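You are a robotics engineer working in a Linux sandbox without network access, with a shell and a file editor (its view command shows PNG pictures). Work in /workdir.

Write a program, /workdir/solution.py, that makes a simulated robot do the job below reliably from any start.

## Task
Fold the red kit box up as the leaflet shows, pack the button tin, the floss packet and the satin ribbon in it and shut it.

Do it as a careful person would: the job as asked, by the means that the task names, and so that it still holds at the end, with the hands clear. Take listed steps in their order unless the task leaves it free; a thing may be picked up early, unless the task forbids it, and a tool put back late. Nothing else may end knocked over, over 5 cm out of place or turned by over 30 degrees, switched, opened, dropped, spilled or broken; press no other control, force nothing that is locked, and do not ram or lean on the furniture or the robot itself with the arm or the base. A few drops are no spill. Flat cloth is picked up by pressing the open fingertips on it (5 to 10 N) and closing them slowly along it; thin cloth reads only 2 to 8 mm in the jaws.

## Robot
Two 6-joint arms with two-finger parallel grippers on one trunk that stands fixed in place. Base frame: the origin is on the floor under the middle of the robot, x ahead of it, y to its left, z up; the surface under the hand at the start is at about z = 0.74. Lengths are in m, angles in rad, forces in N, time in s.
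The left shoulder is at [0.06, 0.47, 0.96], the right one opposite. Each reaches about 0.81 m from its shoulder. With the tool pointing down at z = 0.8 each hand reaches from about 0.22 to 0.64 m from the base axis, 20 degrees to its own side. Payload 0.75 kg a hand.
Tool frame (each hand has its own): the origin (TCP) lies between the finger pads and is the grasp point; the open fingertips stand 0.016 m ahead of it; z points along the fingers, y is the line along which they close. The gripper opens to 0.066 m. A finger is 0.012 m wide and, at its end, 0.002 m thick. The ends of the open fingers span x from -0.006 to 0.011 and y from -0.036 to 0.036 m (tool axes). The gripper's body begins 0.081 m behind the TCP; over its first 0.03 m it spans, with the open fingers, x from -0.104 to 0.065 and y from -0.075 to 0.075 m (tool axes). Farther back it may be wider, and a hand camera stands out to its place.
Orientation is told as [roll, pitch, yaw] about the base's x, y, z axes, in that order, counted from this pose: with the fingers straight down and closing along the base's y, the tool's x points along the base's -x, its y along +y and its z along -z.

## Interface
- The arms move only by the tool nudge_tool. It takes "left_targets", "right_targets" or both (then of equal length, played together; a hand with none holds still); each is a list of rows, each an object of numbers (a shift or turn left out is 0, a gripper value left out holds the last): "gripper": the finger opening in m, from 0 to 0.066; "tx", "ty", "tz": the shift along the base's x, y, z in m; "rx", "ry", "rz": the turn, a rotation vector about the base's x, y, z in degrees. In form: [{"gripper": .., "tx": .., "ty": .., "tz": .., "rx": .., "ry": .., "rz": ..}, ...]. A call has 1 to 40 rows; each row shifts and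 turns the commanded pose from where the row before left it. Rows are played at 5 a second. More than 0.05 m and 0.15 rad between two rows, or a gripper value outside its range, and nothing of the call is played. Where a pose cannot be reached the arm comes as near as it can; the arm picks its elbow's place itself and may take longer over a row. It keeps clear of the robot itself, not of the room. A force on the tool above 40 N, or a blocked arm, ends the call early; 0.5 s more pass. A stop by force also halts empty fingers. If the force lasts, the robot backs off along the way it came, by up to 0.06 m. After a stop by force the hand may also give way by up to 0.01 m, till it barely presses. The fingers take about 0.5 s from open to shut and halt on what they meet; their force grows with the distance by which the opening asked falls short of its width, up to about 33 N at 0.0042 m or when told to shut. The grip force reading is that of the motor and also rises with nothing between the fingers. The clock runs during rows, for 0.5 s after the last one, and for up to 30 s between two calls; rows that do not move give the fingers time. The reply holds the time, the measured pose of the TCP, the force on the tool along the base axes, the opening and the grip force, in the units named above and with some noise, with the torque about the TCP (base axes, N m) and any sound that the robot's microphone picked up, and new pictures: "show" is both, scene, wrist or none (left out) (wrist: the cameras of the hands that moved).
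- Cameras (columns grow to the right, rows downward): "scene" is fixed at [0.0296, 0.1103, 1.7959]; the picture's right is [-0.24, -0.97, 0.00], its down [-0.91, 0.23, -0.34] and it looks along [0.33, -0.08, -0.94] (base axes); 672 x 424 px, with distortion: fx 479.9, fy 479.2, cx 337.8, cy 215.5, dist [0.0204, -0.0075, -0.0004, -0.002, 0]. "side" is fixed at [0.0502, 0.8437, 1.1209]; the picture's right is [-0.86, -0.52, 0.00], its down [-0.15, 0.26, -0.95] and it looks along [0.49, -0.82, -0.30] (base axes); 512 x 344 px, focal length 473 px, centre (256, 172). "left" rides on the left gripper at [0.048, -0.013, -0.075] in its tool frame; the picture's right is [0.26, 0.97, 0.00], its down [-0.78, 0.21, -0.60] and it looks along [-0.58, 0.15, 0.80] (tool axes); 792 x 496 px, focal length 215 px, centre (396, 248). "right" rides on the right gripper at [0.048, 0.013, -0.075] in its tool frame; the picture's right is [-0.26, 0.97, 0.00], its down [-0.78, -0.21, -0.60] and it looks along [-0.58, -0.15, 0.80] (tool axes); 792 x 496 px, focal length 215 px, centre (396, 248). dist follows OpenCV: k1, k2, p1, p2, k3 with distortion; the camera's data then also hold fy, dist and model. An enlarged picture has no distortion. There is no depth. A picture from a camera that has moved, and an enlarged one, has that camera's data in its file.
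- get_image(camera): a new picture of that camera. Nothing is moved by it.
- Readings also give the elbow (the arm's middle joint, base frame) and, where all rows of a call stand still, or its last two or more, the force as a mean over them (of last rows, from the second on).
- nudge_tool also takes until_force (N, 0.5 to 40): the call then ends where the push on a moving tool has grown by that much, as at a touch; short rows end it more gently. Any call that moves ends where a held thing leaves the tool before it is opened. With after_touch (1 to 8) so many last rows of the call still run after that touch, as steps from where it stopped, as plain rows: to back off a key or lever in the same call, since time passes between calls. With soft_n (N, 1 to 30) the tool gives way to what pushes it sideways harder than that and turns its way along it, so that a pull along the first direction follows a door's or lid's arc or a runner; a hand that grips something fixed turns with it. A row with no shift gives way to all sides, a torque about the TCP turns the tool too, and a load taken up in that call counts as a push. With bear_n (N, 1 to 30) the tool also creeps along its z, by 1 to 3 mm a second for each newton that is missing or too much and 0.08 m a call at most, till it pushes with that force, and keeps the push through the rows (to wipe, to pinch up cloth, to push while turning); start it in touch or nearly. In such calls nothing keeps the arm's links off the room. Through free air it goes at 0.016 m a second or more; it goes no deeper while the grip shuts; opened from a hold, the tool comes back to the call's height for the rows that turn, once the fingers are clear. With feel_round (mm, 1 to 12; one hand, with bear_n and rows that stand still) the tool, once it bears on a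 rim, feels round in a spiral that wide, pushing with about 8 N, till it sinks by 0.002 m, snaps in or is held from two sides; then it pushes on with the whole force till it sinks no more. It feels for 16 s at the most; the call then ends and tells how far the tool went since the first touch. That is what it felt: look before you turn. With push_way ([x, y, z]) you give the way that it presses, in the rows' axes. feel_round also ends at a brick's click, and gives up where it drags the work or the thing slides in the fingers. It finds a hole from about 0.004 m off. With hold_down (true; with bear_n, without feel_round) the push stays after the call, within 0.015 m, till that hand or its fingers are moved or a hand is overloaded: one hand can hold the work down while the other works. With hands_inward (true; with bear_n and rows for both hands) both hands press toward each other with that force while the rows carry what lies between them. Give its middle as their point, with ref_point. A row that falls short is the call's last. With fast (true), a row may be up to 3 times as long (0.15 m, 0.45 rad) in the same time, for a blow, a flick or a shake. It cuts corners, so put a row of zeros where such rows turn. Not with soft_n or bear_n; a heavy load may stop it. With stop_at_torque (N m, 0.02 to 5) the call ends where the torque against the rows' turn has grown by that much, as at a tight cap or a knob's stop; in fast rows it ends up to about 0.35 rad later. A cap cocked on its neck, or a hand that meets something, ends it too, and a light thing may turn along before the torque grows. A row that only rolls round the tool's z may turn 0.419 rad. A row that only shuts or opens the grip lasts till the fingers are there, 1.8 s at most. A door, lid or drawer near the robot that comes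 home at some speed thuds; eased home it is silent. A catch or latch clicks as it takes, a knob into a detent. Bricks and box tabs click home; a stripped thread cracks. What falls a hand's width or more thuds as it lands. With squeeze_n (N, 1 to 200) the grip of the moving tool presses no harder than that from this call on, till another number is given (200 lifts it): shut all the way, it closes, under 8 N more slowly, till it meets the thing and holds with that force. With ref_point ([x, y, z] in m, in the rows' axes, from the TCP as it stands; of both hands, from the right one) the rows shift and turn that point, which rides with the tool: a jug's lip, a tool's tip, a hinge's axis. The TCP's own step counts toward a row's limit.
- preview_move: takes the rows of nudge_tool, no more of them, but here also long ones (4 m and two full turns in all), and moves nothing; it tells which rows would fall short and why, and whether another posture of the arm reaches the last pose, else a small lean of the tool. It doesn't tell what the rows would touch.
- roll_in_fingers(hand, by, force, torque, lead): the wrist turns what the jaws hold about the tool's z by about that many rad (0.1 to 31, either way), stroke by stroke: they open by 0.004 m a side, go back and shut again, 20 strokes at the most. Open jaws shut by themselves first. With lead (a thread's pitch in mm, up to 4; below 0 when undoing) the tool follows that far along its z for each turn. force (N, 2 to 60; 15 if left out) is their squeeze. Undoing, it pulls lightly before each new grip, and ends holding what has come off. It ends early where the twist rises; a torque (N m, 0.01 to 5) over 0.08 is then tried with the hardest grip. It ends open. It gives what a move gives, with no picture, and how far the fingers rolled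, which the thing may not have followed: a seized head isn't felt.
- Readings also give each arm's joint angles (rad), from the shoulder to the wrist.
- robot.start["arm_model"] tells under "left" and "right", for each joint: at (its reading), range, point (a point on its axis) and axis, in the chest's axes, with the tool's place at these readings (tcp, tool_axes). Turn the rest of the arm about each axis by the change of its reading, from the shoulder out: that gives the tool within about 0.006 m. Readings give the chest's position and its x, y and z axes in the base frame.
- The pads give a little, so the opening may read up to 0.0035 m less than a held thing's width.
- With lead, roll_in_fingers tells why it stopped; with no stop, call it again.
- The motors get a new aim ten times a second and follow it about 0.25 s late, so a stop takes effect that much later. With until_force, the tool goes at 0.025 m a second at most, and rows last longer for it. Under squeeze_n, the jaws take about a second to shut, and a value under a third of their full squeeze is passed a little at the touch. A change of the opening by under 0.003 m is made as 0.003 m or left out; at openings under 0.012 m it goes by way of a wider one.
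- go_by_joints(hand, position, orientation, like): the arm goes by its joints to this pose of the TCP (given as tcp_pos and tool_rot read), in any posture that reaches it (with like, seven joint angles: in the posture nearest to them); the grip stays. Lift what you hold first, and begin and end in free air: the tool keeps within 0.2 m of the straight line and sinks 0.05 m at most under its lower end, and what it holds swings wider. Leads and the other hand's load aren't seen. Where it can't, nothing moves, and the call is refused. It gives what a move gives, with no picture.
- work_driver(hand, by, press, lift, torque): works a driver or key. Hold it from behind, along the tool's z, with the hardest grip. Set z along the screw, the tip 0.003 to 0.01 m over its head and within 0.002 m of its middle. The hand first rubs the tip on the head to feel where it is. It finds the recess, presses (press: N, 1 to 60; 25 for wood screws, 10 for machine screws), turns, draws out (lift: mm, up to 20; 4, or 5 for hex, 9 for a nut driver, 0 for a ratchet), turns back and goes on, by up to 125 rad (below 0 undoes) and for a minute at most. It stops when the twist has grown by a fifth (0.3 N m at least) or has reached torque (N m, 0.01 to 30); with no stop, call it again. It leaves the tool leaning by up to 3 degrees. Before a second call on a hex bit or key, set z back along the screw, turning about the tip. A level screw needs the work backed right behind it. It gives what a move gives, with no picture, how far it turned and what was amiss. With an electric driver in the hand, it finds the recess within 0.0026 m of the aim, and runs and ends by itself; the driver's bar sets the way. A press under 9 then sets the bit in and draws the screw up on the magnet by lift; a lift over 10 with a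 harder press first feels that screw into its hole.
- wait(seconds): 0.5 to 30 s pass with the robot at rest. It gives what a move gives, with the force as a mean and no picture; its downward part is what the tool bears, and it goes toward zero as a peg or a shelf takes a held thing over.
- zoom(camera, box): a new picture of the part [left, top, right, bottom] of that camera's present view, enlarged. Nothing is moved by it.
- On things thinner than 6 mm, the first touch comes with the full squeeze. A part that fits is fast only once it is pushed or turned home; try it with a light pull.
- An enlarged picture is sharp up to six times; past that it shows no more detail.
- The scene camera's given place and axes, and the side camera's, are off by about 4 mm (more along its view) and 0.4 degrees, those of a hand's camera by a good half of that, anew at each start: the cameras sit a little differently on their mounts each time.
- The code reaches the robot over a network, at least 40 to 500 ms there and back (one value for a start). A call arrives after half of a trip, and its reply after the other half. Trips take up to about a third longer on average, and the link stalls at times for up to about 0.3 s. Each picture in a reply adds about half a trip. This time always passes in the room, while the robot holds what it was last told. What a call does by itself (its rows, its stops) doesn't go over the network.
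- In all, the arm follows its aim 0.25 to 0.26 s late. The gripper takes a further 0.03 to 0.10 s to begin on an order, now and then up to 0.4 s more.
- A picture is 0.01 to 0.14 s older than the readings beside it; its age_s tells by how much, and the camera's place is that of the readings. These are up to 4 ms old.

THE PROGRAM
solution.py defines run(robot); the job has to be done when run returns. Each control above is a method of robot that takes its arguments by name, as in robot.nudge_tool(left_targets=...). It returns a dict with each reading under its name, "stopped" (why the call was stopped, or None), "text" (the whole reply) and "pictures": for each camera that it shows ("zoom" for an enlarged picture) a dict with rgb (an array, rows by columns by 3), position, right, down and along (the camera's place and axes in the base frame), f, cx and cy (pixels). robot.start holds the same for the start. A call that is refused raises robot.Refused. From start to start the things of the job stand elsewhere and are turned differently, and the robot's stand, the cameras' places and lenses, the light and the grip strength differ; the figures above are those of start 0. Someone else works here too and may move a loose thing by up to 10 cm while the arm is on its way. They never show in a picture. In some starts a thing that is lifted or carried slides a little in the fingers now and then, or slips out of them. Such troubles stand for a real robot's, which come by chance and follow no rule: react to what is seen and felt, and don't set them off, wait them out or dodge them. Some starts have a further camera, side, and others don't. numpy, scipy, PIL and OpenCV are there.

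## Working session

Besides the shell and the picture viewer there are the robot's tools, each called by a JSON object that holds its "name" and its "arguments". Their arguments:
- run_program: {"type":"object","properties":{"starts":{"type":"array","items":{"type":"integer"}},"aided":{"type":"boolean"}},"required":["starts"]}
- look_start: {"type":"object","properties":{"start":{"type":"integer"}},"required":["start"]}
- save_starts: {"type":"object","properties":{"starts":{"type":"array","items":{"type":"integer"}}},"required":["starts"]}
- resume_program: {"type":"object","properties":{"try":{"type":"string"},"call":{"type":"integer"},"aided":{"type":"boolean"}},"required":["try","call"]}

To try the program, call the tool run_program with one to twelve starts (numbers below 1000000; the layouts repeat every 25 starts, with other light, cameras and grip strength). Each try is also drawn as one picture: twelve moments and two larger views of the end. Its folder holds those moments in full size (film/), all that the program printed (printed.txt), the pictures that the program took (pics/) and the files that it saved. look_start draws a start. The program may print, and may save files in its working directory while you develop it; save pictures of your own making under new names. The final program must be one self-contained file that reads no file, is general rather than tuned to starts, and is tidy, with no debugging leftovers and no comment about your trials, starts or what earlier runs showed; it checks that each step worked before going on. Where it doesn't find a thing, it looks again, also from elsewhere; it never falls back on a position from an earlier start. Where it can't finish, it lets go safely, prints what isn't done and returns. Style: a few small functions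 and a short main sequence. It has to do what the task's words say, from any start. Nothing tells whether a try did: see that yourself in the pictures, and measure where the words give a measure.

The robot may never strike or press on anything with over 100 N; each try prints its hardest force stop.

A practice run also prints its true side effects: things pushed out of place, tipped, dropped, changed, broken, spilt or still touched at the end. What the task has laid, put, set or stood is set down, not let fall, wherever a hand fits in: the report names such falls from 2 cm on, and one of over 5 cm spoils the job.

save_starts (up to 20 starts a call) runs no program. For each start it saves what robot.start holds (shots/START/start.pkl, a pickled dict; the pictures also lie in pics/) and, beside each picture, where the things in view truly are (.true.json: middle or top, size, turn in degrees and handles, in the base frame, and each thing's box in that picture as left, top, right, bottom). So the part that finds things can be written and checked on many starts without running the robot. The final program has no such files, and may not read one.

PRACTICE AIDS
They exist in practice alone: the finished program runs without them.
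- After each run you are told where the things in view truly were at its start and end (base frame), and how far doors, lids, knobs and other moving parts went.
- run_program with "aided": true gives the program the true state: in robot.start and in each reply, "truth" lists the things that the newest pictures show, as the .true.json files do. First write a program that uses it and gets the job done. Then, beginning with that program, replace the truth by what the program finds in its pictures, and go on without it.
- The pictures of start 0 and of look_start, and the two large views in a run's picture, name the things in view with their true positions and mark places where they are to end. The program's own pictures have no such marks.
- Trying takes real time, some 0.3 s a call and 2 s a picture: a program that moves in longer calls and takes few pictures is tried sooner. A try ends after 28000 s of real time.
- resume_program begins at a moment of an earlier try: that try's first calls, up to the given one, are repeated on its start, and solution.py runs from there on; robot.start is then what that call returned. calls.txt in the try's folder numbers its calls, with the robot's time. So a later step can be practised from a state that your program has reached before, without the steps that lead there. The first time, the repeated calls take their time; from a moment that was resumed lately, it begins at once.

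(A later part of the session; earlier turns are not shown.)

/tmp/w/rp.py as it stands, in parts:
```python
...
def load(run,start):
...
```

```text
truly, parts that move: red kit box left front ear turns from 90 (shut) to 0 (open) degrees: -0 at the start, -27.7 to 133.6 on the way, 89.6 at the end; red kit box left side turns from 90 (shut) to 0 (open) degrees: -0 at the start, -0 to 149.1 on the way, 89.4 at the end; red kit box left lid wing turns from 90 (shut) to 0 (open) degrees: 0 at the start, 0 to 159.3 on the way, 94.8 at the end; red kit box front wall turns from 90 (shut) to 0 (open) degrees: -0 at the start, -0 to 90.5 on the way, 89.5 at the end; red kit box wall top turns from 90 (shut) to 0 (open) degrees: -0 at the start, -0 to 93.5 on the way, 91.9 at the end; red kit box lid turns from 90 (shut) to 0 (open) degrees: 0 at the start, -1.4 to 5.1 on the way, -0.8 at the end; red kit box lid flap turns from 90 (shut) to 0 (open) degrees: 0 at the start, -16 to 105.2 on the way, 54.4 at the end; red kit box inner wall turns from 90 (shut) to 0 (open) degrees: -0 at the start, -0.1 to 126.3 on the way, 87.3 at the end

start 222: the program ran to its end; ended at 1153 s after 440 calls; force stops 0; side effects: kit tin is still touched; kit tin was dropped, not set down; button tin was let fall 5 cm into its place; picture: runs/101_start222/film.png
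truly, at the start (base frame, m): red kit box middle [0.462, -0.092, 0.741], turned 2.0 degrees; button tin middle [0.551, 0.361, 0.749], turned 149.0 degrees; red kit box inside top [0.462, -0.091, 0.742], turned 2.0 degrees; floss packet middle [0.371, 0.368, 0.749], turned 66.0 degrees; satin ribbon middle [0.541, -0.362, 0.749], turned -40.0 degrees; red kit box left side middle [0.355, -0.096, 0.741], turned to -0.0 degrees (shut 90.0, open 0.0); red kit box left front ear middle [0.36, -0.208, 0.741], turned to -0.0 degrees (shut 90.0, open 0.0); red kit box left back ear middle [0.351, 0.013, 0.741], turned to 0.0 degrees (shut 90.0, open 0.0); red kit box front wall middle [0.467, -0.202, 0.741], turned to -0.0 degrees (shut 90.0, open 0.0); red kit box wall top middle [0.468, -0.231, 0.741], turned to -0.0 degrees (shut 90.0, open 0.0); red kit box back wall middle [0.457, 0.019, 0.741], turned to -0.0 degrees (shut 90.0, open 0.0); red kit box inner wall middle [0.469, -0.259, 0.741], turned to -0.0 degrees (shut 90.0, open 0.0); red kit box left lid wing middle [0.355, 0.125, 0.741], turned to 0.0 degrees (shut 90.0, open 0.0); red kit box right side middle [0.569, -0.087, 0.741], turned to -0.0 degrees (shut 90.0, open 0.0); red kit box right front ear middle [0.574, -0.199, 0.741], turned to -0.0 degrees (shut 90.0, open 0.0); red kit box lid middle [0.453, 0.126, 0.741], turned to 0.0 degrees (shut 90.0, open 0.0)
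truly, at the end (base frame, m): red kit box middle [0.396, 0.002, 0.741], turned 0.0 degrees; button tin middle [0.424, 0.031, 0.814], turned 91.0 degrees; red kit box inside top [0.396, 0.004, 0.742], turned 0.0 degrees; floss packet middle [0.45, 0.431, 0.749], turned 0.0 degrees; satin ribbon middle [0.541, -0.362, 0.749], turned -40.0 degrees; red kit box right back ear middle [0.45, 0.081, 0.767], turned to 98.0 degrees (shut 90.0, open 0.0); red kit box right side middle [0.478, 0.003, 0.767], turned to 89.2 degrees (shut 90.0, open 0.0); red kit box back wall middle [0.396, 0.108, 0.756], turned to 34.6 degrees (shut 90.0, open 0.0); red kit box left back ear middle [0.342, 0.08, 0.767], turned to 98.1 degrees (shut 90.0, open 0.0); red kit box wall top middle [0.397, -0.08, 0.793], turned to 90.1 degrees (shut 90.0, open 0.0); red kit box left side middle [0.315, 0.002, 0.767], turned to 89.3 degrees (shut 90.0, open 0.0); red kit box inner wall middle [0.397, -0.077, 0.767], turned to 89.1 degrees (shut 90.0, open 0.0); red kit box right front ear middle [0.449, -0.08, 0.767], turned to 89.6 degrees (shut 90.0, open 0.0); red kit box front wall middle [0.397, -0.082, 0.767], turned to 89.5 degrees (shut 90.0, open 0.0); red kit box left front ear middle [0.345, -0.08, 0.767], turned to 89.6 degrees (shut 90.0, open 0.0); red kit box right lid wing middle [0.473, 0.189, 0.835], turned to 88.5 degrees (shut 90.0, open 0.0)
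truly, parts that move: red kit box left side turns from 90 (shut) to 0 (open) degrees: -0 at the start, -0 to 149.4 on the way, 89.3 at the end; red kit box left front ear turns from 90 (shut) to 0 (open) degrees: -0 at the start, -27.7 to 129.7 on the way, 89.6 at the end; red kit box left back ear turns from 90 (shut) to 0 (open) degrees: 0 at the start, -27.7 to 165.6 on the way, 98.1 at the end; red kit box front wall turns from 90 (shut) to 0 (open) degrees: -0 at the start, -0 to 90.5 on the way, 89.5 at the end; red kit box wall top turns from 90 (shut) to 0 (open) degrees: -0 at the start, -0.1 to 91.6 on the way, 90.1 at the end; red kit box back wall turns from 90 (shut) to 0 (open) degrees: -0 at the start, -0.5 to 88.5 on the way, 34.6 at the end; red kit box inner wall turns from 90 (shut) to 0 (open) degrees: -0 at the start, -0 to 126.5 on the way, 89.1 at the end; red kit box left lid wing turns from 90 (shut) to 0 (open) degrees: 0 at the start, 0 to 157 on the way, 93.2 at the end

start 205: the program ran to its end; ended at 1218 s after 431 calls; force stops 0; side effects: kit tin is still touched; kit tin was dropped, not set down; button tin was let fall 5 cm into its place; picture: runs/101_start205/film.png
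truly, at the start (base frame, m): red kit box middle [0.452, 0.09, 0.741], turned 4.0 degrees; button tin middle [0.322, 0.495, 0.749], turned 65.0 degrees; red kit box inside top [0.452, 0.091, 0.742], turned 4.0 degrees; floss packet middle [0.47, 0.531, 0.749], turned 169.0 degrees; satin ribbon middle [0.466, -0.221, 0.749], turned 75.0 degrees; red kit box left lid wing middle [0.338, 0.304, 0.741], turned to 0.0 degrees (shut 90.0, open 0.0); red kit box lid middle [0.436, 0.307, 0.741], turned to 0.0 degrees (shut 90.0, open 0.0); red kit box lid flap middle [0.429, 0.41, 0.741], turned to 0.0 degrees (shut 90.0, open 0.0); red kit box left back ear middle [0.338, 0.192, 0.741], turned to 0.0 degrees (shut 90.0, open 0.0); red kit box left front ear middle [0.354, -0.029, 0.741], turned to -0.0 degrees (shut 90.0, open 0.0); red kit box back wall middle [0.444, 0.2, 0.741], turned to -0.0 degrees (shut 90.0, open 0.0); red kit box left side middle [0.346, 0.082, 0.741], turned to -0.0 degrees (shut 90.0, open 0.0); red kit box right lid wing middle [0.534, 0.318, 0.741], turned to 0.0 degrees (shut 90.0, open 0.0); red kit box front wall middle [0.461, -0.02, 0.741], turned to -0.0 degrees (shut 90.0, open 0.0); red kit box wall top middle [0.463, -0.049, 0.741], turned to -0.0 degrees (shut 90.0, open 0.0); red kit box inner wall middle [0.465, -0.077, 0.741], turned to -0.0 degrees (shut 90.0, open 0.0)
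truly, at the end (base frame, m): red kit box middle [0.396, -0.008, 0.741], turned -1.0 degrees; button tin middle [0.424, 0.022, 0.814], turned 89.0 degrees; red kit box inside top [0.396, -0.007, 0.742], turned -1.0 degrees; floss packet middle [0.47, 0.531, 0.749], turned 169.0 degrees; satin ribbon middle [0.452, -0.399, 0.749], turned 75.0 degrees; red kit box right back ear middle [0.451, 0.07, 0.767], turned to 96.7 degrees (shut 90.0, open 0.0); red kit box right side middle [0.477, -0.009, 0.767], turned to 89.6 degrees (shut 90.0, open 0.0); red kit box back wall middle [0.398, 0.098, 0.756], turned to 33.8 degrees (shut 90.0, open 0.0); red kit box left back ear middle [0.344, 0.071, 0.767], turned to 99.0 degrees (shut 90.0, open 0.0); red kit box wall top middle [0.394, -0.09, 0.793], turned to 94.6 degrees (shut 90.0, open 0.0); red kit box left side middle [0.315, -0.006, 0.767], turned to 89.6 degrees (shut 90.0, open 0.0); red kit box inner wall middle [0.394, -0.088, 0.767], turned to 84.5 degrees (shut 90.0, open 0.0); red kit box right front ear middle [0.446, -0.091, 0.767], turned to 89.6 degrees (shut 90.0, open 0.0); red kit box front wall middle [0.394, -0.093, 0.767], turned to 89.5 degrees (shut 90.0, open 0.0); red kit box left front ear middle [0.343, -0.089, 0.767], turned to 89.6 degrees (shut 90.0, open 0.0); red kit box right lid wing middle [0.477, 0.178, 0.834], turned to 91.4 degrees (shut 90.0, open 0.0)
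truly, parts that move: red kit box left lid wing turns from 90 (shut) to 0 (open) degrees: 0 at the start, 0 to 159.5 on the way, 94.9 at the end; red kit box lid turns from 90 (shut) to 0 (open) degrees: 0 at the start, -1.3 to 5.1 on the way, -0.7 at the end; red kit box lid flap turns from 90 (shut) to 0 (open) degrees: 0 at the start, -15.5 to 105.2 on the way, 54.9 at the end; red kit box left back ear turns from 90 (shut) to 0 (open) degrees: 0 at the start, -29.4 to 167.2 on the way, 99 at the end; red kit box left front ear turns from 90 (shut) to 0 (open) degrees: -0 at the start, -29.5 to 133.6 on the way, 89.6 at the end; red kit box back wall turns from 90 (shut) to 0 (open) degrees: -0 at the start, -0.8 to 88.2 on the way, 33.8 at the end; red kit box left side turns from 90 (shut) to 0 (open) degrees: -0 at the start, -0 to 150.5 on the way, 89.6 at the end; red kit box right lid wing turns from 90 (shut) to 0 (open) degrees: 0 at the start, 0 to 154 on the way, 91.4 at the end

start 209: the program ran to its end; ended at 1327 s after 459 calls; force stops 2, the hardest at 40 N; side effects: kit tin is still touched; kit tin was dropped, not set down; button tin was let fall 6 cm into its place; picture: runs/101_start209/film.png
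truly, at the start (base frame, m): red kit box middle [0.436, -0.056, 0.741], turned 11.0 degrees; button tin middle [0.652, 0.386, 0.749], turned 138.0 degrees; red kit box inside top [0.435, -0.055, 0.742], turned 11.0 degrees; floss packet middle [0.439, 0.378, 0.749], turned 170.0 degrees; satin ribbon middle [0.473, -0.321, 0.749], turned -15.0 degrees; red kit box left lid wing middle [0.298, 0.144, 0.741], turned to 0.0 degrees (shut 90.0, open 0.0); red kit box left side middle [0.33, -0.075, 0.741], turned to 0.0 degrees (shut 90.0, open 0.0); red kit box lid middle [0.396, 0.158, 0.741], turned to 0.0 degrees (shut 90.0, open 0.0); red kit box left front ear middle [0.351, -0.185, 0.741], turned to -0.0 degrees (shut 90.0, open 0.0); red kit box lid flap middle [0.377, 0.259, 0.741], turned to 0.0 degrees (shut 90.0, open 0.0); red kit box left back ear middle [0.31, 0.033, 0.741], turned to 0.0 degrees (shut 90.0, open 0.0); red kit box front wall middle [0.456, -0.165, 0.741], turned to -0.0 degrees (shut 90.0, open 0.0); red kit box back wall middle [0.415, 0.053, 0.741], turned to -0.0 degrees (shut 90.0, open 0.0); red kit box wall top middle [0.461, -0.193, 0.741], turned to -0.0 degrees (shut 90.0, open 0.0); red kit box right lid wing middle [0.491, 0.18, 0.741], turned to 0.0 degrees (shut 90.0, open 0.0); red kit box inner wall middle [0.466, -0.22, 0.741], turned to -0.0 degrees (shut 90.0, open 0.0)
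truly, at the end (base frame, m): red kit box middle [0.403, -0.008, 0.741], turned -1.0 degrees; button tin middle [0.434, 0.02, 0.818], turned 89.0 degrees; red kit box inside top [0.403, -0.006, 0.742], turned -1.0 degrees; floss packet middle [0.456, 0.431, 0.749], turned 180.0 degrees; satin ribbon middle [0.473, -0.321, 0.749], turned -15.0 degrees; red kit box right back ear middle [0.458, 0.07, 0.767], turned to 97.7 degrees (shut 90.0, open 0.0); red kit box right side middle [0.484, -0.009, 0.767], turned to 89.4 degrees (shut 90.0, open 0.0); red kit box back wall middle [0.405, 0.099, 0.755], turned to 33.3 degrees (shut 90.0, open 0.0); red kit box left back ear middle [0.351, 0.072, 0.767], turned to 97.0 degrees (shut 90.0, open 0.0); red kit box wall top middle [0.401, -0.09, 0.793], turned to 92.1 degrees (shut 90.0, open 0.0); red kit box inner wall middle [0.401, -0.087, 0.767], turned to 87.1 degrees (shut 90.0, open 0.0); red kit box left side middle [0.321, -0.006, 0.767], turned to 89.4 degrees (shut 90.0, open 0.0); red kit box right front ear middle [0.453, -0.091, 0.767], turned to 89.6 degrees (shut 90.0, open 0.0); red kit box front wall middle [0.401, -0.092, 0.767], turned to 89.5 degrees (shut 90.0, open 0.0); red kit box left front ear middle [0.349, -0.089, 0.767], turned to 89.6 degrees (shut 90.0, open 0.0); red kit box right lid wing middle [0.484, 0.18, 0.832], turned to 89.0 degrees (shut 90.0, open 0.0)
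truly, parts that move: red kit box left lid wing turns from 90 (shut) to 0 (open) degrees: 0 at the start, 0 to 156.9 on the way, 93.3 at the end; red kit box left side turns from 90 (shut) to 0 (open) degrees: 0 at the start, 0 to 149.6 on the way, 89.4 at the end; red kit box lid turns from 90 (shut) to 0 (open) degrees: 0 at the start, -1.6 to 5.3 on the way, -0.9 at the end; red kit box left front ear turns from 90 (shut) to 0 (open) degrees: -0 at the start, -27.7 to 133.7 on the way, 89.6 at the end; red kit box lid flap turns from 90 (shut) to 0 (open) degrees: 0 at the start, -16.1 to 109.1 on the way, 53.5 at the end; red kit box left back ear turns from 90 (shut) to 0 (open) degrees: 0 at the start, -27.7 to 163.8 on the way, 97 at the end; red kit box front wall turns from 90 (shut) to 0 (open) degrees: -0 at the start, -0 to 90.6 on the way, 89.5 at the end; red kit box back wall turns from 90 (shut) to 0 (open) degrees: -0 at the start, -0.9 to 88.3 on the way, 33.3 at the end

start 208: the program ran to its end; ended at 1372 s after 457 calls; force stops 0; side effects: kit floss is still touched; kit tin was dropped, not set down; kit floss was dropped, not set down; button tin was let fall 6 cm into its place; floss packet was let fall 6 cm into its place; picture: runs/101_start208/film.png
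truly, at the start (base frame, m): red kit box middle [0.357, 0.119, 0.741], turned -40.0 degrees; button tin middle [0.32, 0.353, 0.749], turned 16.0 degrees; red kit box inside top [0.358, 0.12, 0.742], turned -40.0 degrees; floss packet middle [0.385, 0.513, 0.749], turned -75.0 degrees; satin ribbon middle [0.573, -0.221, 0.749], turned 169.0 degrees; red kit box front wall middle [0.286, 0.034, 0.741], turned to -0.0 degrees (shut 90.0, open 0.0); red kit box wall top middle [0.268, 0.013, 0.741], turned to -0.0 degrees (shut 90.0, open 0.0); red kit box inner wall middle [0.25, -0.009, 0.741], turned to -0.0 degrees (shut 90.0, open 0.0); red kit box right front ear middle [0.367, -0.035, 0.741], turned to -0.0 degrees (shut 90.0, open 0.0); red kit box left front ear middle [0.204, 0.102, 0.741], turned to -0.0 degrees (shut 90.0, open 0.0); red kit box right side middle [0.439, 0.05, 0.741], turned to -0.0 degrees (shut 90.0, open 0.0); red kit box left side middle [0.275, 0.188, 0.741], turned to -0.0 degrees (shut 90.0, open 0.0); red kit box back wall middle [0.428, 0.204, 0.741], turned to -0.0 degrees (shut 90.0, open 0.0); red kit box right back ear middle [0.51, 0.134, 0.741], turned to 0.0 degrees (shut 90.0, open 0.0); red kit box left back ear middle [0.346, 0.272, 0.741], turned to 0.0 degrees (shut 90.0, open 0.0); red kit box left lid wing middle [0.425, 0.352, 0.741], turned to 0.0 degrees (shut 90.0, open 0.0)
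truly, at the end (base frame, m): red kit box middle [0.401, -0.007, 0.741], turned -1.0 degrees; button tin middle [0.435, 0.022, 0.751], turned -90.0 degrees; red kit box inside top [0.401, -0.006, 0.742], turned -1.0 degrees; floss packet middle [0.375, 0.017, 0.814], turned -92.0 degrees; satin ribbon middle [0.573, -0.221, 0.749], turned 169.0 degrees; red kit box left side middle [0.319, -0.006, 0.767], turned to 89.6 degrees (shut 90.0, open 0.0); red kit box left back ear middle [0.348, 0.073, 0.767], turned to 96.5 degrees (shut 90.0, open 0.0); red kit box wall top middle [0.399, -0.089, 0.793], turned to 94.7 degrees (shut 90.0, open 0.0); red kit box back wall middle [0.402, 0.099, 0.756], turned to 34.9 degrees (shut 90.0, open 0.0); red kit box right back ear middle [0.455, 0.071, 0.767], turned to 98.0 degrees (shut 90.0, open 0.0); red kit box inner wall middle [0.399, -0.087, 0.767], turned to 84.5 degrees (shut 90.0, open 0.0); red kit box left front ear middle [0.347, -0.088, 0.767], turned to 89.6 degrees (shut 90.0, open 0.0); red kit box right side middle [0.482, -0.008, 0.767], turned to 89.6 degrees (shut 90.0, open 0.0); red kit box front wall middle [0.399, -0.092, 0.767], turned to 89.5 degrees (shut 90.0, open 0.0); red kit box right front ear middle [0.451, -0.09, 0.767], turned to 89.6 degrees (shut 90.0, open 0.0); red kit box left lid wing middle [0.326, 0.18, 0.835], turned to 91.2 degrees (shut 90.0, open 0.0)
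truly, parts that move: red kit box front wall turns from 90 (shut) to 0 (open) degrees: -0 at the start, -0 to 90.5 on the way, 89.5 at the end; red kit box wall top turns from 90 (shut) to 0 (open) degrees: -0 at the start, -0 to 111.9 on the way, 94.7 at the end; red kit box inner wall turns from 90 (shut) to 0 (open) degrees: -0 at the start, -0.1 to 92.3 on the way, 84.5 at the end; red kit box right front ear turns from 90 (shut) to 0 (open) degrees: -0 at the start, -5.7 to 131.4 on the way, 89.6 at the end; red kit box left front ear turns from 90 (shut) to 0 (open) degrees: -0 at the start, -24.5 to 133.1 on the way, 89.6 at the end; red kit box right side turns from 90 (shut) to 0 (open) degrees: -0 at the start, -0 to 140.4 on the way, 89.6 at the end; red kit box left side turns from 90 (shut) to 0 (open) degrees: -0 at the start, -0 to 147.8 on the way, 89.6 at the end; red kit box back wall turns from 90 (shut) to 0 (open) degrees: -0 at the start, -0.9 to 88.8 on the way, 34.9 at the end

start 218: the program ran to its end; ended at 1161 s after 426 calls; force stops 0; side effects: kit tin is still touched; button tin was let fall 5 cm into its place; picture: runs/101_start218/film.png
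truly, at the start (base frame, m): red kit box middle [0.444, 0.177, 0.741], turned 165.0 degrees; button tin middle [0.318, 0.378, 0.749], turned -138.0 degrees; red kit box inside top [0.443, 0.175, 0.742], turned 165.0 degrees; floss packet middle [0.58, 0.488, 0.749], turned -18.0 degrees; satin ribbon middle [0.601, -0.208, 0.749], turned 63.0 degrees; red kit box right lid wing middle [0.293, -0.013, 0.741], turned to 0.0 degrees (shut 90.0, open 0.0); red kit box right back ear middle [0.313, 0.097, 0.741], turned to 0.0 degrees (shut 90.0, open 0.0); red kit box lid middle [0.389, -0.034, 0.741], turned to 0.0 degrees (shut 90.0, open 0.0); red kit box back wall middle [0.416, 0.07, 0.741], turned to -0.0 degrees (shut 90.0, open 0.0); red kit box lid flap middle [0.362, -0.133, 0.741], turned to 0.0 degrees (shut 90.0, open 0.0); red kit box left lid wing middle [0.482, -0.062, 0.741], turned to 0.0 degrees (shut 90.0, open 0.0); red kit box right side middle [0.34, 0.204, 0.741], turned to -0.0 degrees (shut 90.0, open 0.0); red kit box left back ear middle [0.519, 0.043, 0.741], turned to 0.0 degrees (shut 90.0, open 0.0); red kit box right front ear middle [0.369, 0.312, 0.741], turned to -0.0 degrees (shut 90.0, open 0.0); red kit box wall top middle [0.479, 0.311, 0.741], turned to -0.0 degrees (shut 90.0, open 0.0); red kit box inner wall middle [0.486, 0.338, 0.741], turned to -0.0 degrees (shut 90.0, open 0.0)
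truly, at the end (base frame, m): red kit box middle [0.397, 0.005, 0.741], turned 180.0 degrees; button tin middle [0.427, 0.035, 0.814], turned -90.0 degrees; red kit box inside top [0.397, 0.004, 0.742], turned 180.0 degrees; floss packet middle [0.58, 0.488, 0.749], turned -18.0 degrees; satin ribbon middle [0.446, -0.428, 0.749], turned 33.0 degrees; red kit box wall top middle [0.397, 0.088, 0.793], turned to 90.2 degrees (shut 90.0, open 0.0); red kit box left front ear middle [0.449, 0.088, 0.767], turned to 89.6 degrees (shut 90.0, open 0.0); red kit box inner wall middle [0.397, 0.085, 0.767], turned to 89.0 degrees (shut 90.0, open 0.0); red kit box left side middle [0.478, 0.005, 0.767], turned to 89.2 degrees (shut 90.0, open 0.0); red kit box front wall middle [0.397, 0.09, 0.767], turned to 89.5 degrees (shut 90.0, open 0.0); red kit box right front ear middle [0.345, 0.088, 0.767], turned to 89.6 degrees (shut 90.0, open 0.0); red kit box left back ear middle [0.45, -0.074, 0.767], turned to 96.2 degrees (shut 90.0, open 0.0); red kit box right side middle [0.315, 0.006, 0.767], turned to 89.3 degrees (shut 90.0, open 0.0); red kit box right back ear middle [0.342, -0.073, 0.767], turned to 96.9 degrees (shut 90.0, open 0.0); red kit box back wall middle [0.396, -0.101, 0.755], turned to 32.4 degrees (shut 90.0, open 0.0); red kit box left lid wing middle [0.474, -0.185, 0.831], turned to 87.8 degrees (shut 90.0, open 0.0)
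truly, parts that move: red kit box right lid wing turns from 90 (shut) to 0 (open) degrees: 0 at the start, 0 to 157.5 on the way, 93.6 at the end; red kit box right back ear turns from 90 (shut) to 0 (open) degrees: 0 at the start, -27.7 to 163.8 on the way, 96.9 at the end; red kit box lid turns from 90 (shut) to 0 (open) degrees: 0 at the start, -1.5 to 5.1 on the way, -0.9 at the end; red kit box back wall turns from 90 (shut) to 0 (open) degrees: -0 at the start, -1 to 87.4 on the way, 32.4 at the end; red kit box lid flap turns from 90 (shut) to 0 (open) degrees: 0 at the start, -15.5 to 107.9 on the way, 54.1 at the end; red kit box left lid wing turns from 90 (shut) to 0 (open) degrees: 0 at the start, 0 to 148.4 on the way, 87.8 at the end; red kit box right side turns from 90 (shut) to 0 (open) degrees: -0 at the start, -0 to 149.6 on the way, 89.3 at the end; red kit box left back ear turns from 90 (shut) to 0 (open) degrees: 0 at the start, -9.8 to 162.5 on the way, 96.2 at the end

start 210: the program ran to its end; ended at 1148 s after 437 calls; force stops 0; side effects: kit tin is still touched; kit tin was dropped, not set down; button tin was let fall 5 cm into its place; picture: runs/101_start210/film.png
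truly, at the start (base frame, m): red kit box middle [0.483, 0.045, 0.741], turned -174.0 degrees; button tin middle [0.686, 0.218, 0.749], turned -99.0 degrees; red kit box inside top [0.483, 0.044, 0.742], turned -174.0 degrees; floss packet middle [0.6, 0.321, 0.749], turned -133.0 degrees; satin ribbon middle [0.487, -0.374, 0.749], turned -15.0 degrees; red kit box right lid wing middle [0.41, -0.186, 0.741], turned to 0.0 degrees (shut 90.0, open 0.0); red kit box right back ear middle [0.389, -0.076, 0.741], turned to 0.0 degrees (shut 90.0, open 0.0); red kit box lid middle [0.507, -0.171, 0.741], turned to 0.0 degrees (shut 90.0, open 0.0); red kit box back wall middle [0.495, -0.065, 0.741], turned to -0.0 degrees (shut 90.0, open 0.0); red kit box right side middle [0.376, 0.033, 0.741], turned to -0.0 degrees (shut 90.0, open 0.0); red kit box lid flap middle [0.519, -0.273, 0.741], turned to 0.0 degrees (shut 90.0, open 0.0); red kit box left lid wing middle [0.605, -0.164, 0.741], turned to 0.0 degrees (shut 90.0, open 0.0); red kit box left back ear middle [0.601, -0.052, 0.741], turned to 0.0 degrees (shut 90.0, open 0.0); red kit box right front ear middle [0.364, 0.144, 0.741], turned to -0.0 degrees (shut 90.0, open 0.0); red kit box left side middle [0.589, 0.057, 0.741], turned to -0.0 degrees (shut 90.0, open 0.0); red kit box wall top middle [0.467, 0.184, 0.741], turned to -0.0 degrees (shut 90.0, open 0.0)
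truly, at the end (base frame, m): red kit box middle [0.41, 0.007, 0.741], turned 180.0 degrees; button tin middle [0.441, 0.037, 0.819], turned -89.0 degrees; red kit box inside top [0.41, 0.006, 0.742], turned 180.0 degrees; floss packet middle [0.6, 0.321, 0.749], turned -133.0 degrees; satin ribbon middle [0.457, -0.441, 0.749], turned -15.0 degrees; red kit box wall top middle [0.41, 0.089, 0.793], turned to 95.4 degrees (shut 90.0, open 0.0); red kit box left front ear middle [0.462, 0.089, 0.767], turned to 89.6 degrees (shut 90.0, open 0.0); red kit box inner wall middle [0.41, 0.086, 0.767], turned to 83.8 degrees (shut 90.0, open 0.0); red kit box left side middle [0.491, 0.007, 0.767], turned to 89.7 degrees (shut 90.0, open 0.0); red kit box front wall middle [0.41, 0.092, 0.767], turned to 89.5 degrees (shut 90.0, open 0.0); red kit box right front ear middle [0.358, 0.089, 0.767], turned to 89.6 degrees (shut 90.0, open 0.0); red kit box left back ear middle [0.463, -0.071, 0.767], turned to 98.7 degrees (shut 90.0, open 0.0); red kit box right side middle [0.329, 0.007, 0.767], turned to 89.7 degrees (shut 90.0, open 0.0); red kit box right back ear middle [0.356, -0.072, 0.767], turned to 98.0 degrees (shut 90.0, open 0.0); red kit box back wall middle [0.41, -0.1, 0.755], turned to 31.4 degrees (shut 90.0, open 0.0); red kit box left lid wing middle [0.486, -0.185, 0.829], turned to 92.1 degrees (shut 90.0, open 0.0)
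truly, parts that move: red kit box right lid wing turns from 90 (shut) to 0 (open) degrees: 0 at the start, 0 to 157.6 on the way, 93.6 at the end; red kit box right back ear turns from 90 (shut) to 0 (open) degrees: 0 at the start, -22.5 to 165.6 on the way, 98 at the end; red kit box lid turns from 90 (shut) to 0 (open) degrees: 0 at the start, -1.4 to 5.1 on the way, -0.9 at the end; red kit box back wall turns from 90 (shut) to 0 (open) degrees: -0 at the start, -0.9 to 87.5 on the way, 31.4 at the end; red kit box right side turns from 90 (shut) to 0 (open) degrees: -0 at the start, -0 to 147.1 on the way, 89.7 at the end; red kit box lid flap turns from 90 (shut) to 0 (open) degrees: 0 at the start, -15.5 to 108.9 on the way, 54.4 at the end; red kit box left lid wing turns from 90 (shut) to 0 (open) degrees: 0 at the start, 0 to 155.5 on the way, 92.1 at the end; red kit box left back ear turns from 90 (shut) to 0 (open) degrees: 0 at the start, -7.1 to 166.8 on the way, 98.7 at the end

start 203: the program ran to its end; ended at 1247 s after 490 calls; force stops 1, the hardest at 40 N; side effects: kit tin is still touched; button tin was let fall 5 cm into its place; picture: runs/101_start203/film.png
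truly, at the start (base frame, m): red kit box middle [0.502, 0.2, 0.741], turned 161.0 degrees; button tin middle [0.6, 0.381, 0.751], turned 104.0 degrees; red kit box inside top [0.501, 0.199, 0.742], turned 161.0 degrees; floss packet middle [0.718, 0.427, 0.749], turned -29.0 degrees; satin ribbon middle [0.455, -0.302, 0.749], turned -123.0 degrees; red kit box right lid wing middle [0.337, 0.022, 0.741], turned to 0.0 degrees (shut 90.0, open 0.0); red kit box lid middle [0.431, -0.006, 0.741], turned to 0.0 degrees (shut 90.0, open 0.0); red kit box lid flap middle [0.398, -0.103, 0.741], turned to 0.0 degrees (shut 90.0, open 0.0); red kit box right back ear middle [0.365, 0.13, 0.741], turned to 0.0 degrees (shut 90.0, open 0.0); red kit box back wall middle [0.466, 0.095, 0.741], turned to -0.0 degrees (shut 90.0, open 0.0); red kit box left lid wing middle [0.523, -0.041, 0.741], turned to 0.0 degrees (shut 90.0, open 0.0); red kit box right front ear middle [0.437, 0.34, 0.741], turned to -0.0 degrees (shut 90.0, open 0.0); red kit box left back ear middle [0.567, 0.061, 0.741], turned to 0.0 degrees (shut 90.0, open 0.0); red kit box right side middle [0.4, 0.235, 0.741], turned to -0.0 degrees (shut 90.0, open 0.0); red kit box front wall middle [0.537, 0.305, 0.741], turned to -0.0 degrees (shut 90.0, open 0.0); red kit box wall top middle [0.547, 0.332, 0.741], turned to -0.0 degrees (shut 90.0, open 0.0)
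truly, at the end (base frame, m): red kit box middle [0.39, -0.007, 0.741], turned -180.0 degrees; button tin middle [0.421, 0.018, 0.817], turned -90.0 degrees; red kit box inside top [0.39, -0.008, 0.742], turned -180.0 degrees; floss packet middle [0.718, 0.427, 0.749], turned -29.0 degrees; satin ribbon middle [0.443, -0.429, 0.749], turned -123.0 degrees; red kit box wall top middle [0.39, 0.076, 0.793], turned to 96.7 degrees (shut 90.0, open 0.0); red kit box left front ear middle [0.441, 0.076, 0.767], turned to 89.6 degrees (shut 90.0, open 0.0); red kit box left side middle [0.471, -0.006, 0.767], turned to 89.8 degrees (shut 90.0, open 0.0); red kit box inner wall middle [0.39, 0.073, 0.767], turned to 82.5 degrees (shut 90.0, open 0.0); red kit box front wall middle [0.39, 0.078, 0.767], turned to 89.5 degrees (shut 90.0, open 0.0); red kit box right front ear middle [0.338, 0.075, 0.767], turned to 89.6 degrees (shut 90.0, open 0.0); red kit box left back ear middle [0.444, -0.085, 0.767], turned to 97.3 degrees (shut 90.0, open 0.0); red kit box right side middle [0.309, -0.007, 0.767], turned to 89.8 degrees (shut 90.0, open 0.0); red kit box right back ear middle [0.337, -0.085, 0.767], turned to 98.1 degrees (shut 90.0, open 0.0); red kit box back wall middle [0.391, -0.113, 0.756], turned to 34.6 degrees (shut 90.0, open 0.0); red kit box left lid wing middle [0.469, -0.193, 0.835], turned to 90.4 degrees (shut 90.0, open 0.0)
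truly, parts that move: red kit box right lid wing turns from 90 (shut) to 0 (open) degrees: 0 at the start, 0 to 155.3 on the way, 92.2 at the end; red kit box lid turns from 90 (shut) to 0 (open) degrees: 0 at the start, -1.3 to 5.3 on the way, -0.7 at the end; red kit box lid flap turns from 90 (shut) to 0 (open) degrees: 0 at the start, -15 to 106.1 on the way, 53.5 at the end; red kit box right back ear turns from 90 (shut) to 0 (open) degrees: 0 at the start, -29.2 to 165.8 on the way, 98.1 at the end; red kit box back wall turns from 90 (shut) to 0 (open) degrees: -0 at the start, -0.8 to 89.4 on the way, 34.6 at the end; red kit box left lid wing turns from 90 (shut) to 0 (open) degrees: 0 at the start, 0 to 152.7 on the way, 90.4 at the end; red kit box right front ear turns from 90 (shut) to 0 (open) degrees: -0 at the start, -29.2 to 136 on the way, 89.6 at the end; red kit box left back ear turns from 90 (shut) to 0 (open) degrees: 0 at the start, -8.4 to 164.6 on the way, 97.3 at the end
```

```bash
cd /workdir; sed -n '/== back #/,$p' runs/101_start221/printed.txt | grep -v '^ *$' | cut -c1-170 | head -50; for s in 209 203; do echo $s; grep -B4 -A4 'force\|blocked' runs/101_start$s/printed.txt | grep -v '^ *$' | cut -c1-250 | head -30; done; grep -h "Trouble" runs/101_*/printed.txt | cut -c1-80 | sort | uniq -c
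```

```text
== back #383 t=1112
  #386 tin [508. 409.  63.] err [ 1.7 -2.7]  close_in
  #388 tin [508. 409.  63.] err [ 1.8 -2.7]  close_in
  DROP button tin [28. 36. 10.] yaw -91.0 tilt 0
Trouble: forced
  #404 F (388,-5,-0.6)   
  #407 tin None  true [415.7  25.1 751. ] -91.0 tilt 0 close_in
  #410 tin [418.  25.  89.]   search
  #413 tin [416.  26.  88.]   close_in
  #415 tin [415.  27.  89.]   close_in
  #419 !! stopped in row 7 (left hand): the held thing left the tool; the commanded pose is now the measured one  carry_to<dropping<put
Trouble: stopped in row 7 (left hand): the held thing left the tool; the commanded pose is now the measured one
  #427 F (388,-4,-0.5)   
  #430 tin [413.  28.  90.]   close_in
  #432 tin [413.  28. -89.]   close_in
Traceback (most recent call last):
  File "solution.py", line 1961, in run
    script(job)
    ~~~~~~^^^^^
  File "solution.py", line 1983, in script
    steps(job)
    ~~~~~^^^^^
  File "solution.py", line 1947, in steps
    if not persist(job, place, step): print('GAVE UP', name); break
           ~~~~~~~^^^^^^^^^^^^^^^^^^
  File "solution.py", line 1851, in persist
    step(job)
    ~~~~^^^^^
  File "solution.py", line 1681, in pack
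    relocate(job, name, done, put)
    ~~~~~~~~^^^^^^^^^^^^^^^^^^^^^^
  File "solution.py", line 1628, in relocate
    put(arm)
    ~~~^^^^^
  File "solution.py", line 1672, in put
    look(job, arm, least_agreement=0.2)
    ~~~~^^^^^^^^^^^^^^^^^^^^^^^^^^^^^^^
TypeError: look() got an unexpected keyword argument 'least_agreement'
209
== near_ear #255 t=736
  #264 F (386,-86,-0.3)   
  #269 L flap -0/0    
  #274 L flap 18/17    
  #276 !! stopped in row 5 (left hand): the force on the tool passed its limit at 40 N (the readings are from after the stop); the commanded pose is now the mea  fold_back_wall<steps
Trouble: stopped in row 5 (left hand): the force on the tool passed its limit at 40 N (the readings are from after the stop); the commanded pose is now the measured one
  #284 F (387,-85,-0.2)   
  #289 L flap 16/17    
  #291 !! stopped in row 5 (left hand): the force on the tool passed its limit at 40 N (the readings are from after the stop); the commanded pose is now the mea  fold_back_wall<steps
Trouble: stopped in row 5 (left hand): the force on the tool passed its limit at 40 N (the readings are from after the stop); the commanded pose is now the measured one
  #299 F (387,-84,-0.2)   
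  #304 L flap 16/17    
  #312 L back 92/88    
  #319 L flap 22/24    
--
  #420 tin [644. 390. -41.]   close_in
  #426 tin [576. 398. -41.]   close_in
  #428 tin [576. 398. -40.]   close_in
  DROP button tin [ 27. -32.  10.] yaw 89.0 tilt 0
Trouble: forced
  #444 F (397,-6,-0.4)   
  #447 tin None  true [420.5  28.9 751. ] 89.0 tilt 0 close_in
  #450 tin [422.  29.  89.]   search
  #453 tin [420.  29.  89.]   close_in
203
  #440 tin [429. 411.   2.]   close_in
  #442 tin [428. 410.   2.]   close_in
  #445 !! stopped in row 6 (left hand): the held thing left the tool; the commanded pose is now the measured one  carry_to<dropping<put
Trouble: stopped in row 6 (left hand): the held thing left the tool; the commanded pose is now the measured one
  #446 !! stopped in row 13 (left hand): the force on the tool passed its limit at 40 N (the readings are from after the stop); the commanded pose is now the me  fly<fly<let_go
Trouble: stopped in row 13 (left hand): the force on the tool passed its limit at 40 N (the readings are from after the stop); the commanded pose is now the measured one
  #454 F (394,-9,0.2)   
  #457 tin [429. 410.  -1.]   close_in
  #459 tin [429. 411.  -1.]   close_in
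  DROP button tin [19. 32. 10.] yaw -89.0 tilt 0
Trouble: forced
  #475 F (394,-10,0.4)   
  #478 tin None  true [417.   20.6 751. ] -89.0 tilt 0 close_in
  #481 tin [420.  20. -89.] err [ 3.  -0.1]  search
  #484 tin [415.  22. -90.]   close_in
     11 Trouble: forced
      1 Trouble: stopped in row 13 (left hand): the force on the tool passed its limit a
      2 Trouble: stopped in row 5 (left hand): the force on the tool passed its limit at
      1 Trouble: stopped in row 6 (left hand): the held thing left the tool; the command
      1 Trouble: stopped in row 7 (left hand): the held thing left the tool; the command
```

```bash
cd /workdir; python3 - <<'E'
import pickle
for s,lo,hi in ((203,443,447),(209,270,277),(209,290,291),(209,305,308)):
    calls=pickle.load(open(f'runs/101_start{s}/dev.pkl','rb'))[2]; print(s)
    for n,name,kw,r in calls:
        if lo<=n<=hi and name=='nudge_tool':
            print(n,{k[0]:(len(v),[round(x['gripper']*1000) for x in v if 'gripper' in x]) if isinstance(v,list) else v for k,v in kw.items()},r['left_tcp_pos'],r['left_wrist_force'],r['left_gripper_width'],r['left_grip_force'],[round(x,2) for x in r['left_joint angles']],(r['stopped'] or '')[:20])
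E
sed -n '/^def flap_grip/,/^def fold_wing/p' src/f_fold.py | head -5; sed -n 368,420p src/f_fold.py; sed -n '/^def lift_lid/,/^def stand_lid/p' src/f_fold.py
```

```text
203
443 {'l': (7, [])} [0.4179, 0.4166, 0.758] [-2.6, 0.6, 2.4] 0.066 0.2 [0.15, 0.48, 0.0, 2.02, 0.0, 0.68, 0.18] 
444 {'l': (2, [0]), 's': 8} [0.4175, 0.4158, 0.7582] [-0.2, 0.2, 2.9] 0.0415 7.0 [0.15, 0.48, 0.0, 2.02, 0.0, 0.68, 0.18] 
445 {'l': (26, [])} [0.419, 0.4035, 0.7973] [-1.7, 0.0, -0.3] 0.0242 0.1 [0.18, 0.38, 0.0, 2.01, 0.0, 0.79, 0.25] stopped in row 6 (le
446 {'l': (13, [])} [0.421, 0.4156, 0.7744] [-0.9, -0.1, 3.2] 0.0 19.4 [0.15, 0.43, 0.0, 2.03, 0.0, 0.7, 0.17] stopped in row 13 (l
447 {'l': (2, [12]), 's': 200} [0.421, 0.4159, 0.7745] [-0.6, -0.1, 0.9] 0.0121 0.1 [0.15, 0.43, 0.0, 2.03, 0.0, 0.7, 0.17] 
209
270 {'l': (20, [40])} [0.4022, 0.2579, 0.7673] [1.8, -1.1, 2.9] 0.0399 0.1 [0.47, 0.61, 0.0, 1.73, 0.21, 0.98, 0.31] 
271 {'l': (18, [])} [0.4027, 0.2351, 0.7541] [-4.9, 13.7, 10.7] 0.0416 5.1 [0.51, 0.67, 0.0, 1.67, 0.23, 0.98, 0.35] 
272 {'l': (5, [])} [0.4023, 0.2333, 0.7543] [-7.1, 13.6, 4.4] 0.0413 4.6 [0.52, 0.67, 0.0, 1.67, 0.23, 0.98, 0.35] 
273 {'l': (19, [])} [0.4044, 0.2579, 0.768] [0.9, -1.3, 2.1] 0.0399 0.0 [0.47, 0.61, 0.0, 1.73, 0.21, 0.99, 0.3] 
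275 {'l': (15, [40])} [0.3931, 0.2715, 0.7604] [-5.8, 3.4, 6.3] 0.0399 0.1 [0.21, 0.55, 0.0, 2.14, 1.24, 0.71, -0.87] 
276 {'l': (5, [])} [0.395, 0.2591, 0.7602] [5.1, -5.3, -1.5] 0.0392 0.0 [0.25, 0.56, 0.0, 2.12, 1.26, 0.7, -0.85] stopped in row 5 (le
277 {'l': (2, [51]), 's': 200} [0.3949, 0.2559, 0.7638] [4.0, -5.9, 3.3] 0.0504 0.1 [0.25, 0.55, 0.0, 2.12, 1.27, 0.71, -0.86] 
209
290 {'l': (20, [40])} [0.3962, 0.2729, 0.7601] [-7.7, 2.2, 10.3] 0.0395 0.2 [0.21, 0.56, 0.0, 2.12, 1.21, 0.72, -0.87] 
291 {'l': (5, [])} [0.4026, 0.2568, 0.7604] [1.6, -1.8, -1.6] 0.0395 0.0 [0.25, 0.56, 0.0, 2.1, 1.25, 0.69, -0.83] stopped in row 5 (le
209
305 {'l': (20, [40])} [0.3966, 0.2732, 0.7604] [-6.5, 2.4, 7.7] 0.0395 0.0 [0.21, 0.56, 0.0, 2.12, 1.21, 0.73, -0.87] 
306 {'l': (5, [])} [0.3975, 0.2501, 0.7602] [-7.2, 8.0, 6.8] 0.0395 0.0 [0.27, 0.56, 0.0, 2.1, 1.26, 0.69, -0.83] 
307 {'l': (2, [0]), 's': 15} [0.3963, 0.2423, 0.7609] [-6.2, 2.7, 5.2] 0.001 33.2 [0.29, 0.57, 0.0, 2.09, 1.26, 0.7, -0.83] 
308 {'r': (8, [])} [0.3961, 0.242, 0.7611] [-5.3, 2.5, 5.4] 0.001 33.3 [0.29, 0.57, 0.0, 2.09, 1.26, 0.7, -0.83] 
    hold_by_rim(job)
    crease(job, arm, name, 88, push)


def on_flap(box, back, slope):
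    """The pose that grips the lid's flap, which rises at this slope."""
    box = box.folded({"back": back, "lid": 0, "flap": slope - back})
    R = tool_axes(box.way(-Y, "flap"), box.way(X))
    return pose(box.spot("flap", 0, 22) - fingertip(R, SHUT), R)


def swing_lid(job, start, stop):
    """Swing the lid by its flap, pulled taut so that only the back wall's crease gives."""
    arm, rows = job.rear, []
    for back, slope in np.linspace(start, stop, 2 + int(abs(np.subtract(stop, start)).max() / 3.5)):
        arm.load = job.box.folded({"back": back}).way(-4 * Y, "back")
        rows += arm.step(arm.solve(on_flap(job.box, back, slope)))
    arm.send(rows)
    job.box.angles.update(back=stop[0], flap=stop[1] - stop[0])


def leave_flap(arm):
    arm.send(arm.bear(0 * Z))
    arm.grip(36)
    arm.go(arm.goal @ pose(-60 * Z))


def hold_lid_down(job, x, y, brace):
    press(job, job.front, (x, y, CARD / 2), job.box.axes((0, 28), Y), job.box.way(brace) - 25 * Z)
    job.box.angles["back"] = 0


def fold_back_wall(job):
    """Lift the flap's edge to get hold of it, swing the back wall upright, and lay the lid down for its own folds."""
    arm, flat, upright = job.rear, (0, 48), (92, 76)
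    hold_lid_down(job, 0, -160, -5 * Y)
    survey(job, arm, "flap")
    set_ajar(job, arm, "flap", 0, 44.8, job.box.axes((16, -5), X))
    job.fly(arm, pose(job.box.way(-28 * Y)) @ on_flap(job.box, *flat), 40)
    arm.go(on_flap(job.box, *flat))
    arm.grip(SHUT, 15)
    hold(job, job.front, 15, lean=20)
    swing_lid(job, flat, upright)
    look(job, arm, "back", doubt=1)
    reached = job.box.angles["back"]
    swing_lid(job, upright, flat)
    job.robot.wait(seconds=5)
    leave_flap(arm)
    survey(job, arm, "flap")
    if reached < 75:
        raise Trouble("the back wall doesn't come up")


def lift_lid(job):
    """Swing the lid far enough up that it stays ajar, and bend the flap in again on the way down."""
    start, end = ((back, back + job.box.angles["flap"]) for back in (job.box.angles["back"], 24))
    top, bent = (82, 102), (24, 126)
    job.fly(job.rear, on_flap(job.box, *start), 40)
    job.rear.grip(SHUT, 15)
    for swing in (start, top), (top, bent):
        swing_lid(job, *swing)
        job.robot.wait(seconds=3)
    swing_lid(job, bent, end)
    leave_flap(job.rear)


def under_lid(box, back):
    """The pose in which the shut fingers bear the lid from behind."""
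    lean, out = np.interp(back, (13, 26), (56, 78)), np.interp(back, (20, 40, 90), (154, 130, 50))
    return touching(box.folded({"back": back, "lid": 0}), "lid", 0, out, box.axes((0, -lean), X), SHUT, depth=8)


def raise_back_wall(job):
    arm, first = job.rear, np.clip(0.72 * job.box.angles["back"], 12, 24)
    job.fly(arm, pose(job.box.way(-35 * Y)) @ under_lid(job.box, first), SHUT)
    arm.go(*(under_lid(job.box, a) for a in np.linspace(first, 90, 20)))


def stand_lid(job):
```

```bash
cd /workdir; python3 - <<'E'
import pickle,glob,re
for d in sorted(glob.glob('runs/101_*')+glob.glob('runs/09[01]_*')):
    try: _,looks,calls=pickle.load(open(d+'/dev.pkl','rb'))
    except Exception: continue
    k=next((i for i,c in enumerate(calls) if c[2].get('squeeze_n')==15 and any(l['creases']==('flap',) and 0<c[0]-l['n']<5 for l in looks)),None)
    if k is None: continue
    a=next(x for x in calls[k][2] if 'targets' in x).split('_')[0]; l=[l for l in looks if l['n']<calls[k][0]][-1]
    print(d[5:],a,'flap',round(l['true'][1]['flap']),[(c[3][a+'_wrist_force'],c[3][a+'_gripper_width']) for c in calls[k-2:k]])
E
sed -n '/^def set_ajar/,/^def [a-z_]*(/p' src/f_fold.py
```

```text
101_start203 right flap 32 [([-4.4, -0.7, 4.2], 0.0397), ([-4.8, -1.9, 3.0], 0.0397)]
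101_start205 left flap 31 [([-4.9, 0.5, 3.7], 0.04), ([-4.1, 1.9, 3.5], 0.04)]
101_start208 left flap 21 [([-5.4, 0.2, 5.4], 0.0396), ([-4.8, 2.6, 2.9], 0.0396)]
101_start209 left flap 17 [([-6.5, 2.4, 7.7], 0.0395), ([-7.2, 8.0, 6.8], 0.0395)]
101_start210 right flap 34 [([-3.5, -0.5, 4.1], 0.0396), ([-4.3, -2.7, 3.1], 0.0396)]
101_start213 right flap 15 [([-7.3, -2.9, 7.9], 0.0394), ([-5.8, -9.2, 9.0], 0.0396)]
101_start218 right flap 26 [([-5.1, -0.6, 4.4], 0.0398), ([-4.5, -1.7, 2.3], 0.0398)]
101_start220 left flap 31 [([-4.8, -0.1, 3.1], 0.0399), ([-4.9, 2.6, 3.5], 0.0399)]
101_start221 right flap 27 [([-4.8, -0.7, 4.1], 0.04), ([-5.4, -2.6, 3.4], 0.04)]
101_start222 left flap 12 [([-3.3, 0.4, 3.8], 0.0395), ([-3.6, 3.2, 3.0], 0.0398)]
def set_ajar(job, arm, name, along, length, R):
    """Lift a panel by its edge till a finger fits under it; try harder, and at a slant, where the finger slips."""
    slanted = turn(np.cross(Z, job.box.way(PANELS[name][1])), 12)[:3, :3] @ R
    for force, axes in [(10, R), (15, R), (15, slanted)] * 3:
        if job.box.slope(name) > 6:
            return
        at = partial(at_edge, job, name, along, axes)
        outside = at(length + 24)
        if axes is R or arm.reaches(outside, at(length - 4, 42), arm.above(outside, job.headroom(arm) + 45)):
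            lift_edge(job, arm, name, at, length, force)
            look(job, arm, name)
    if job.box.slope(name) <= 6:
        raise Trouble(f"the {name} doesn't come up")


def touching(box, name, along, out, R, opening, finger=None, depth=0):
```

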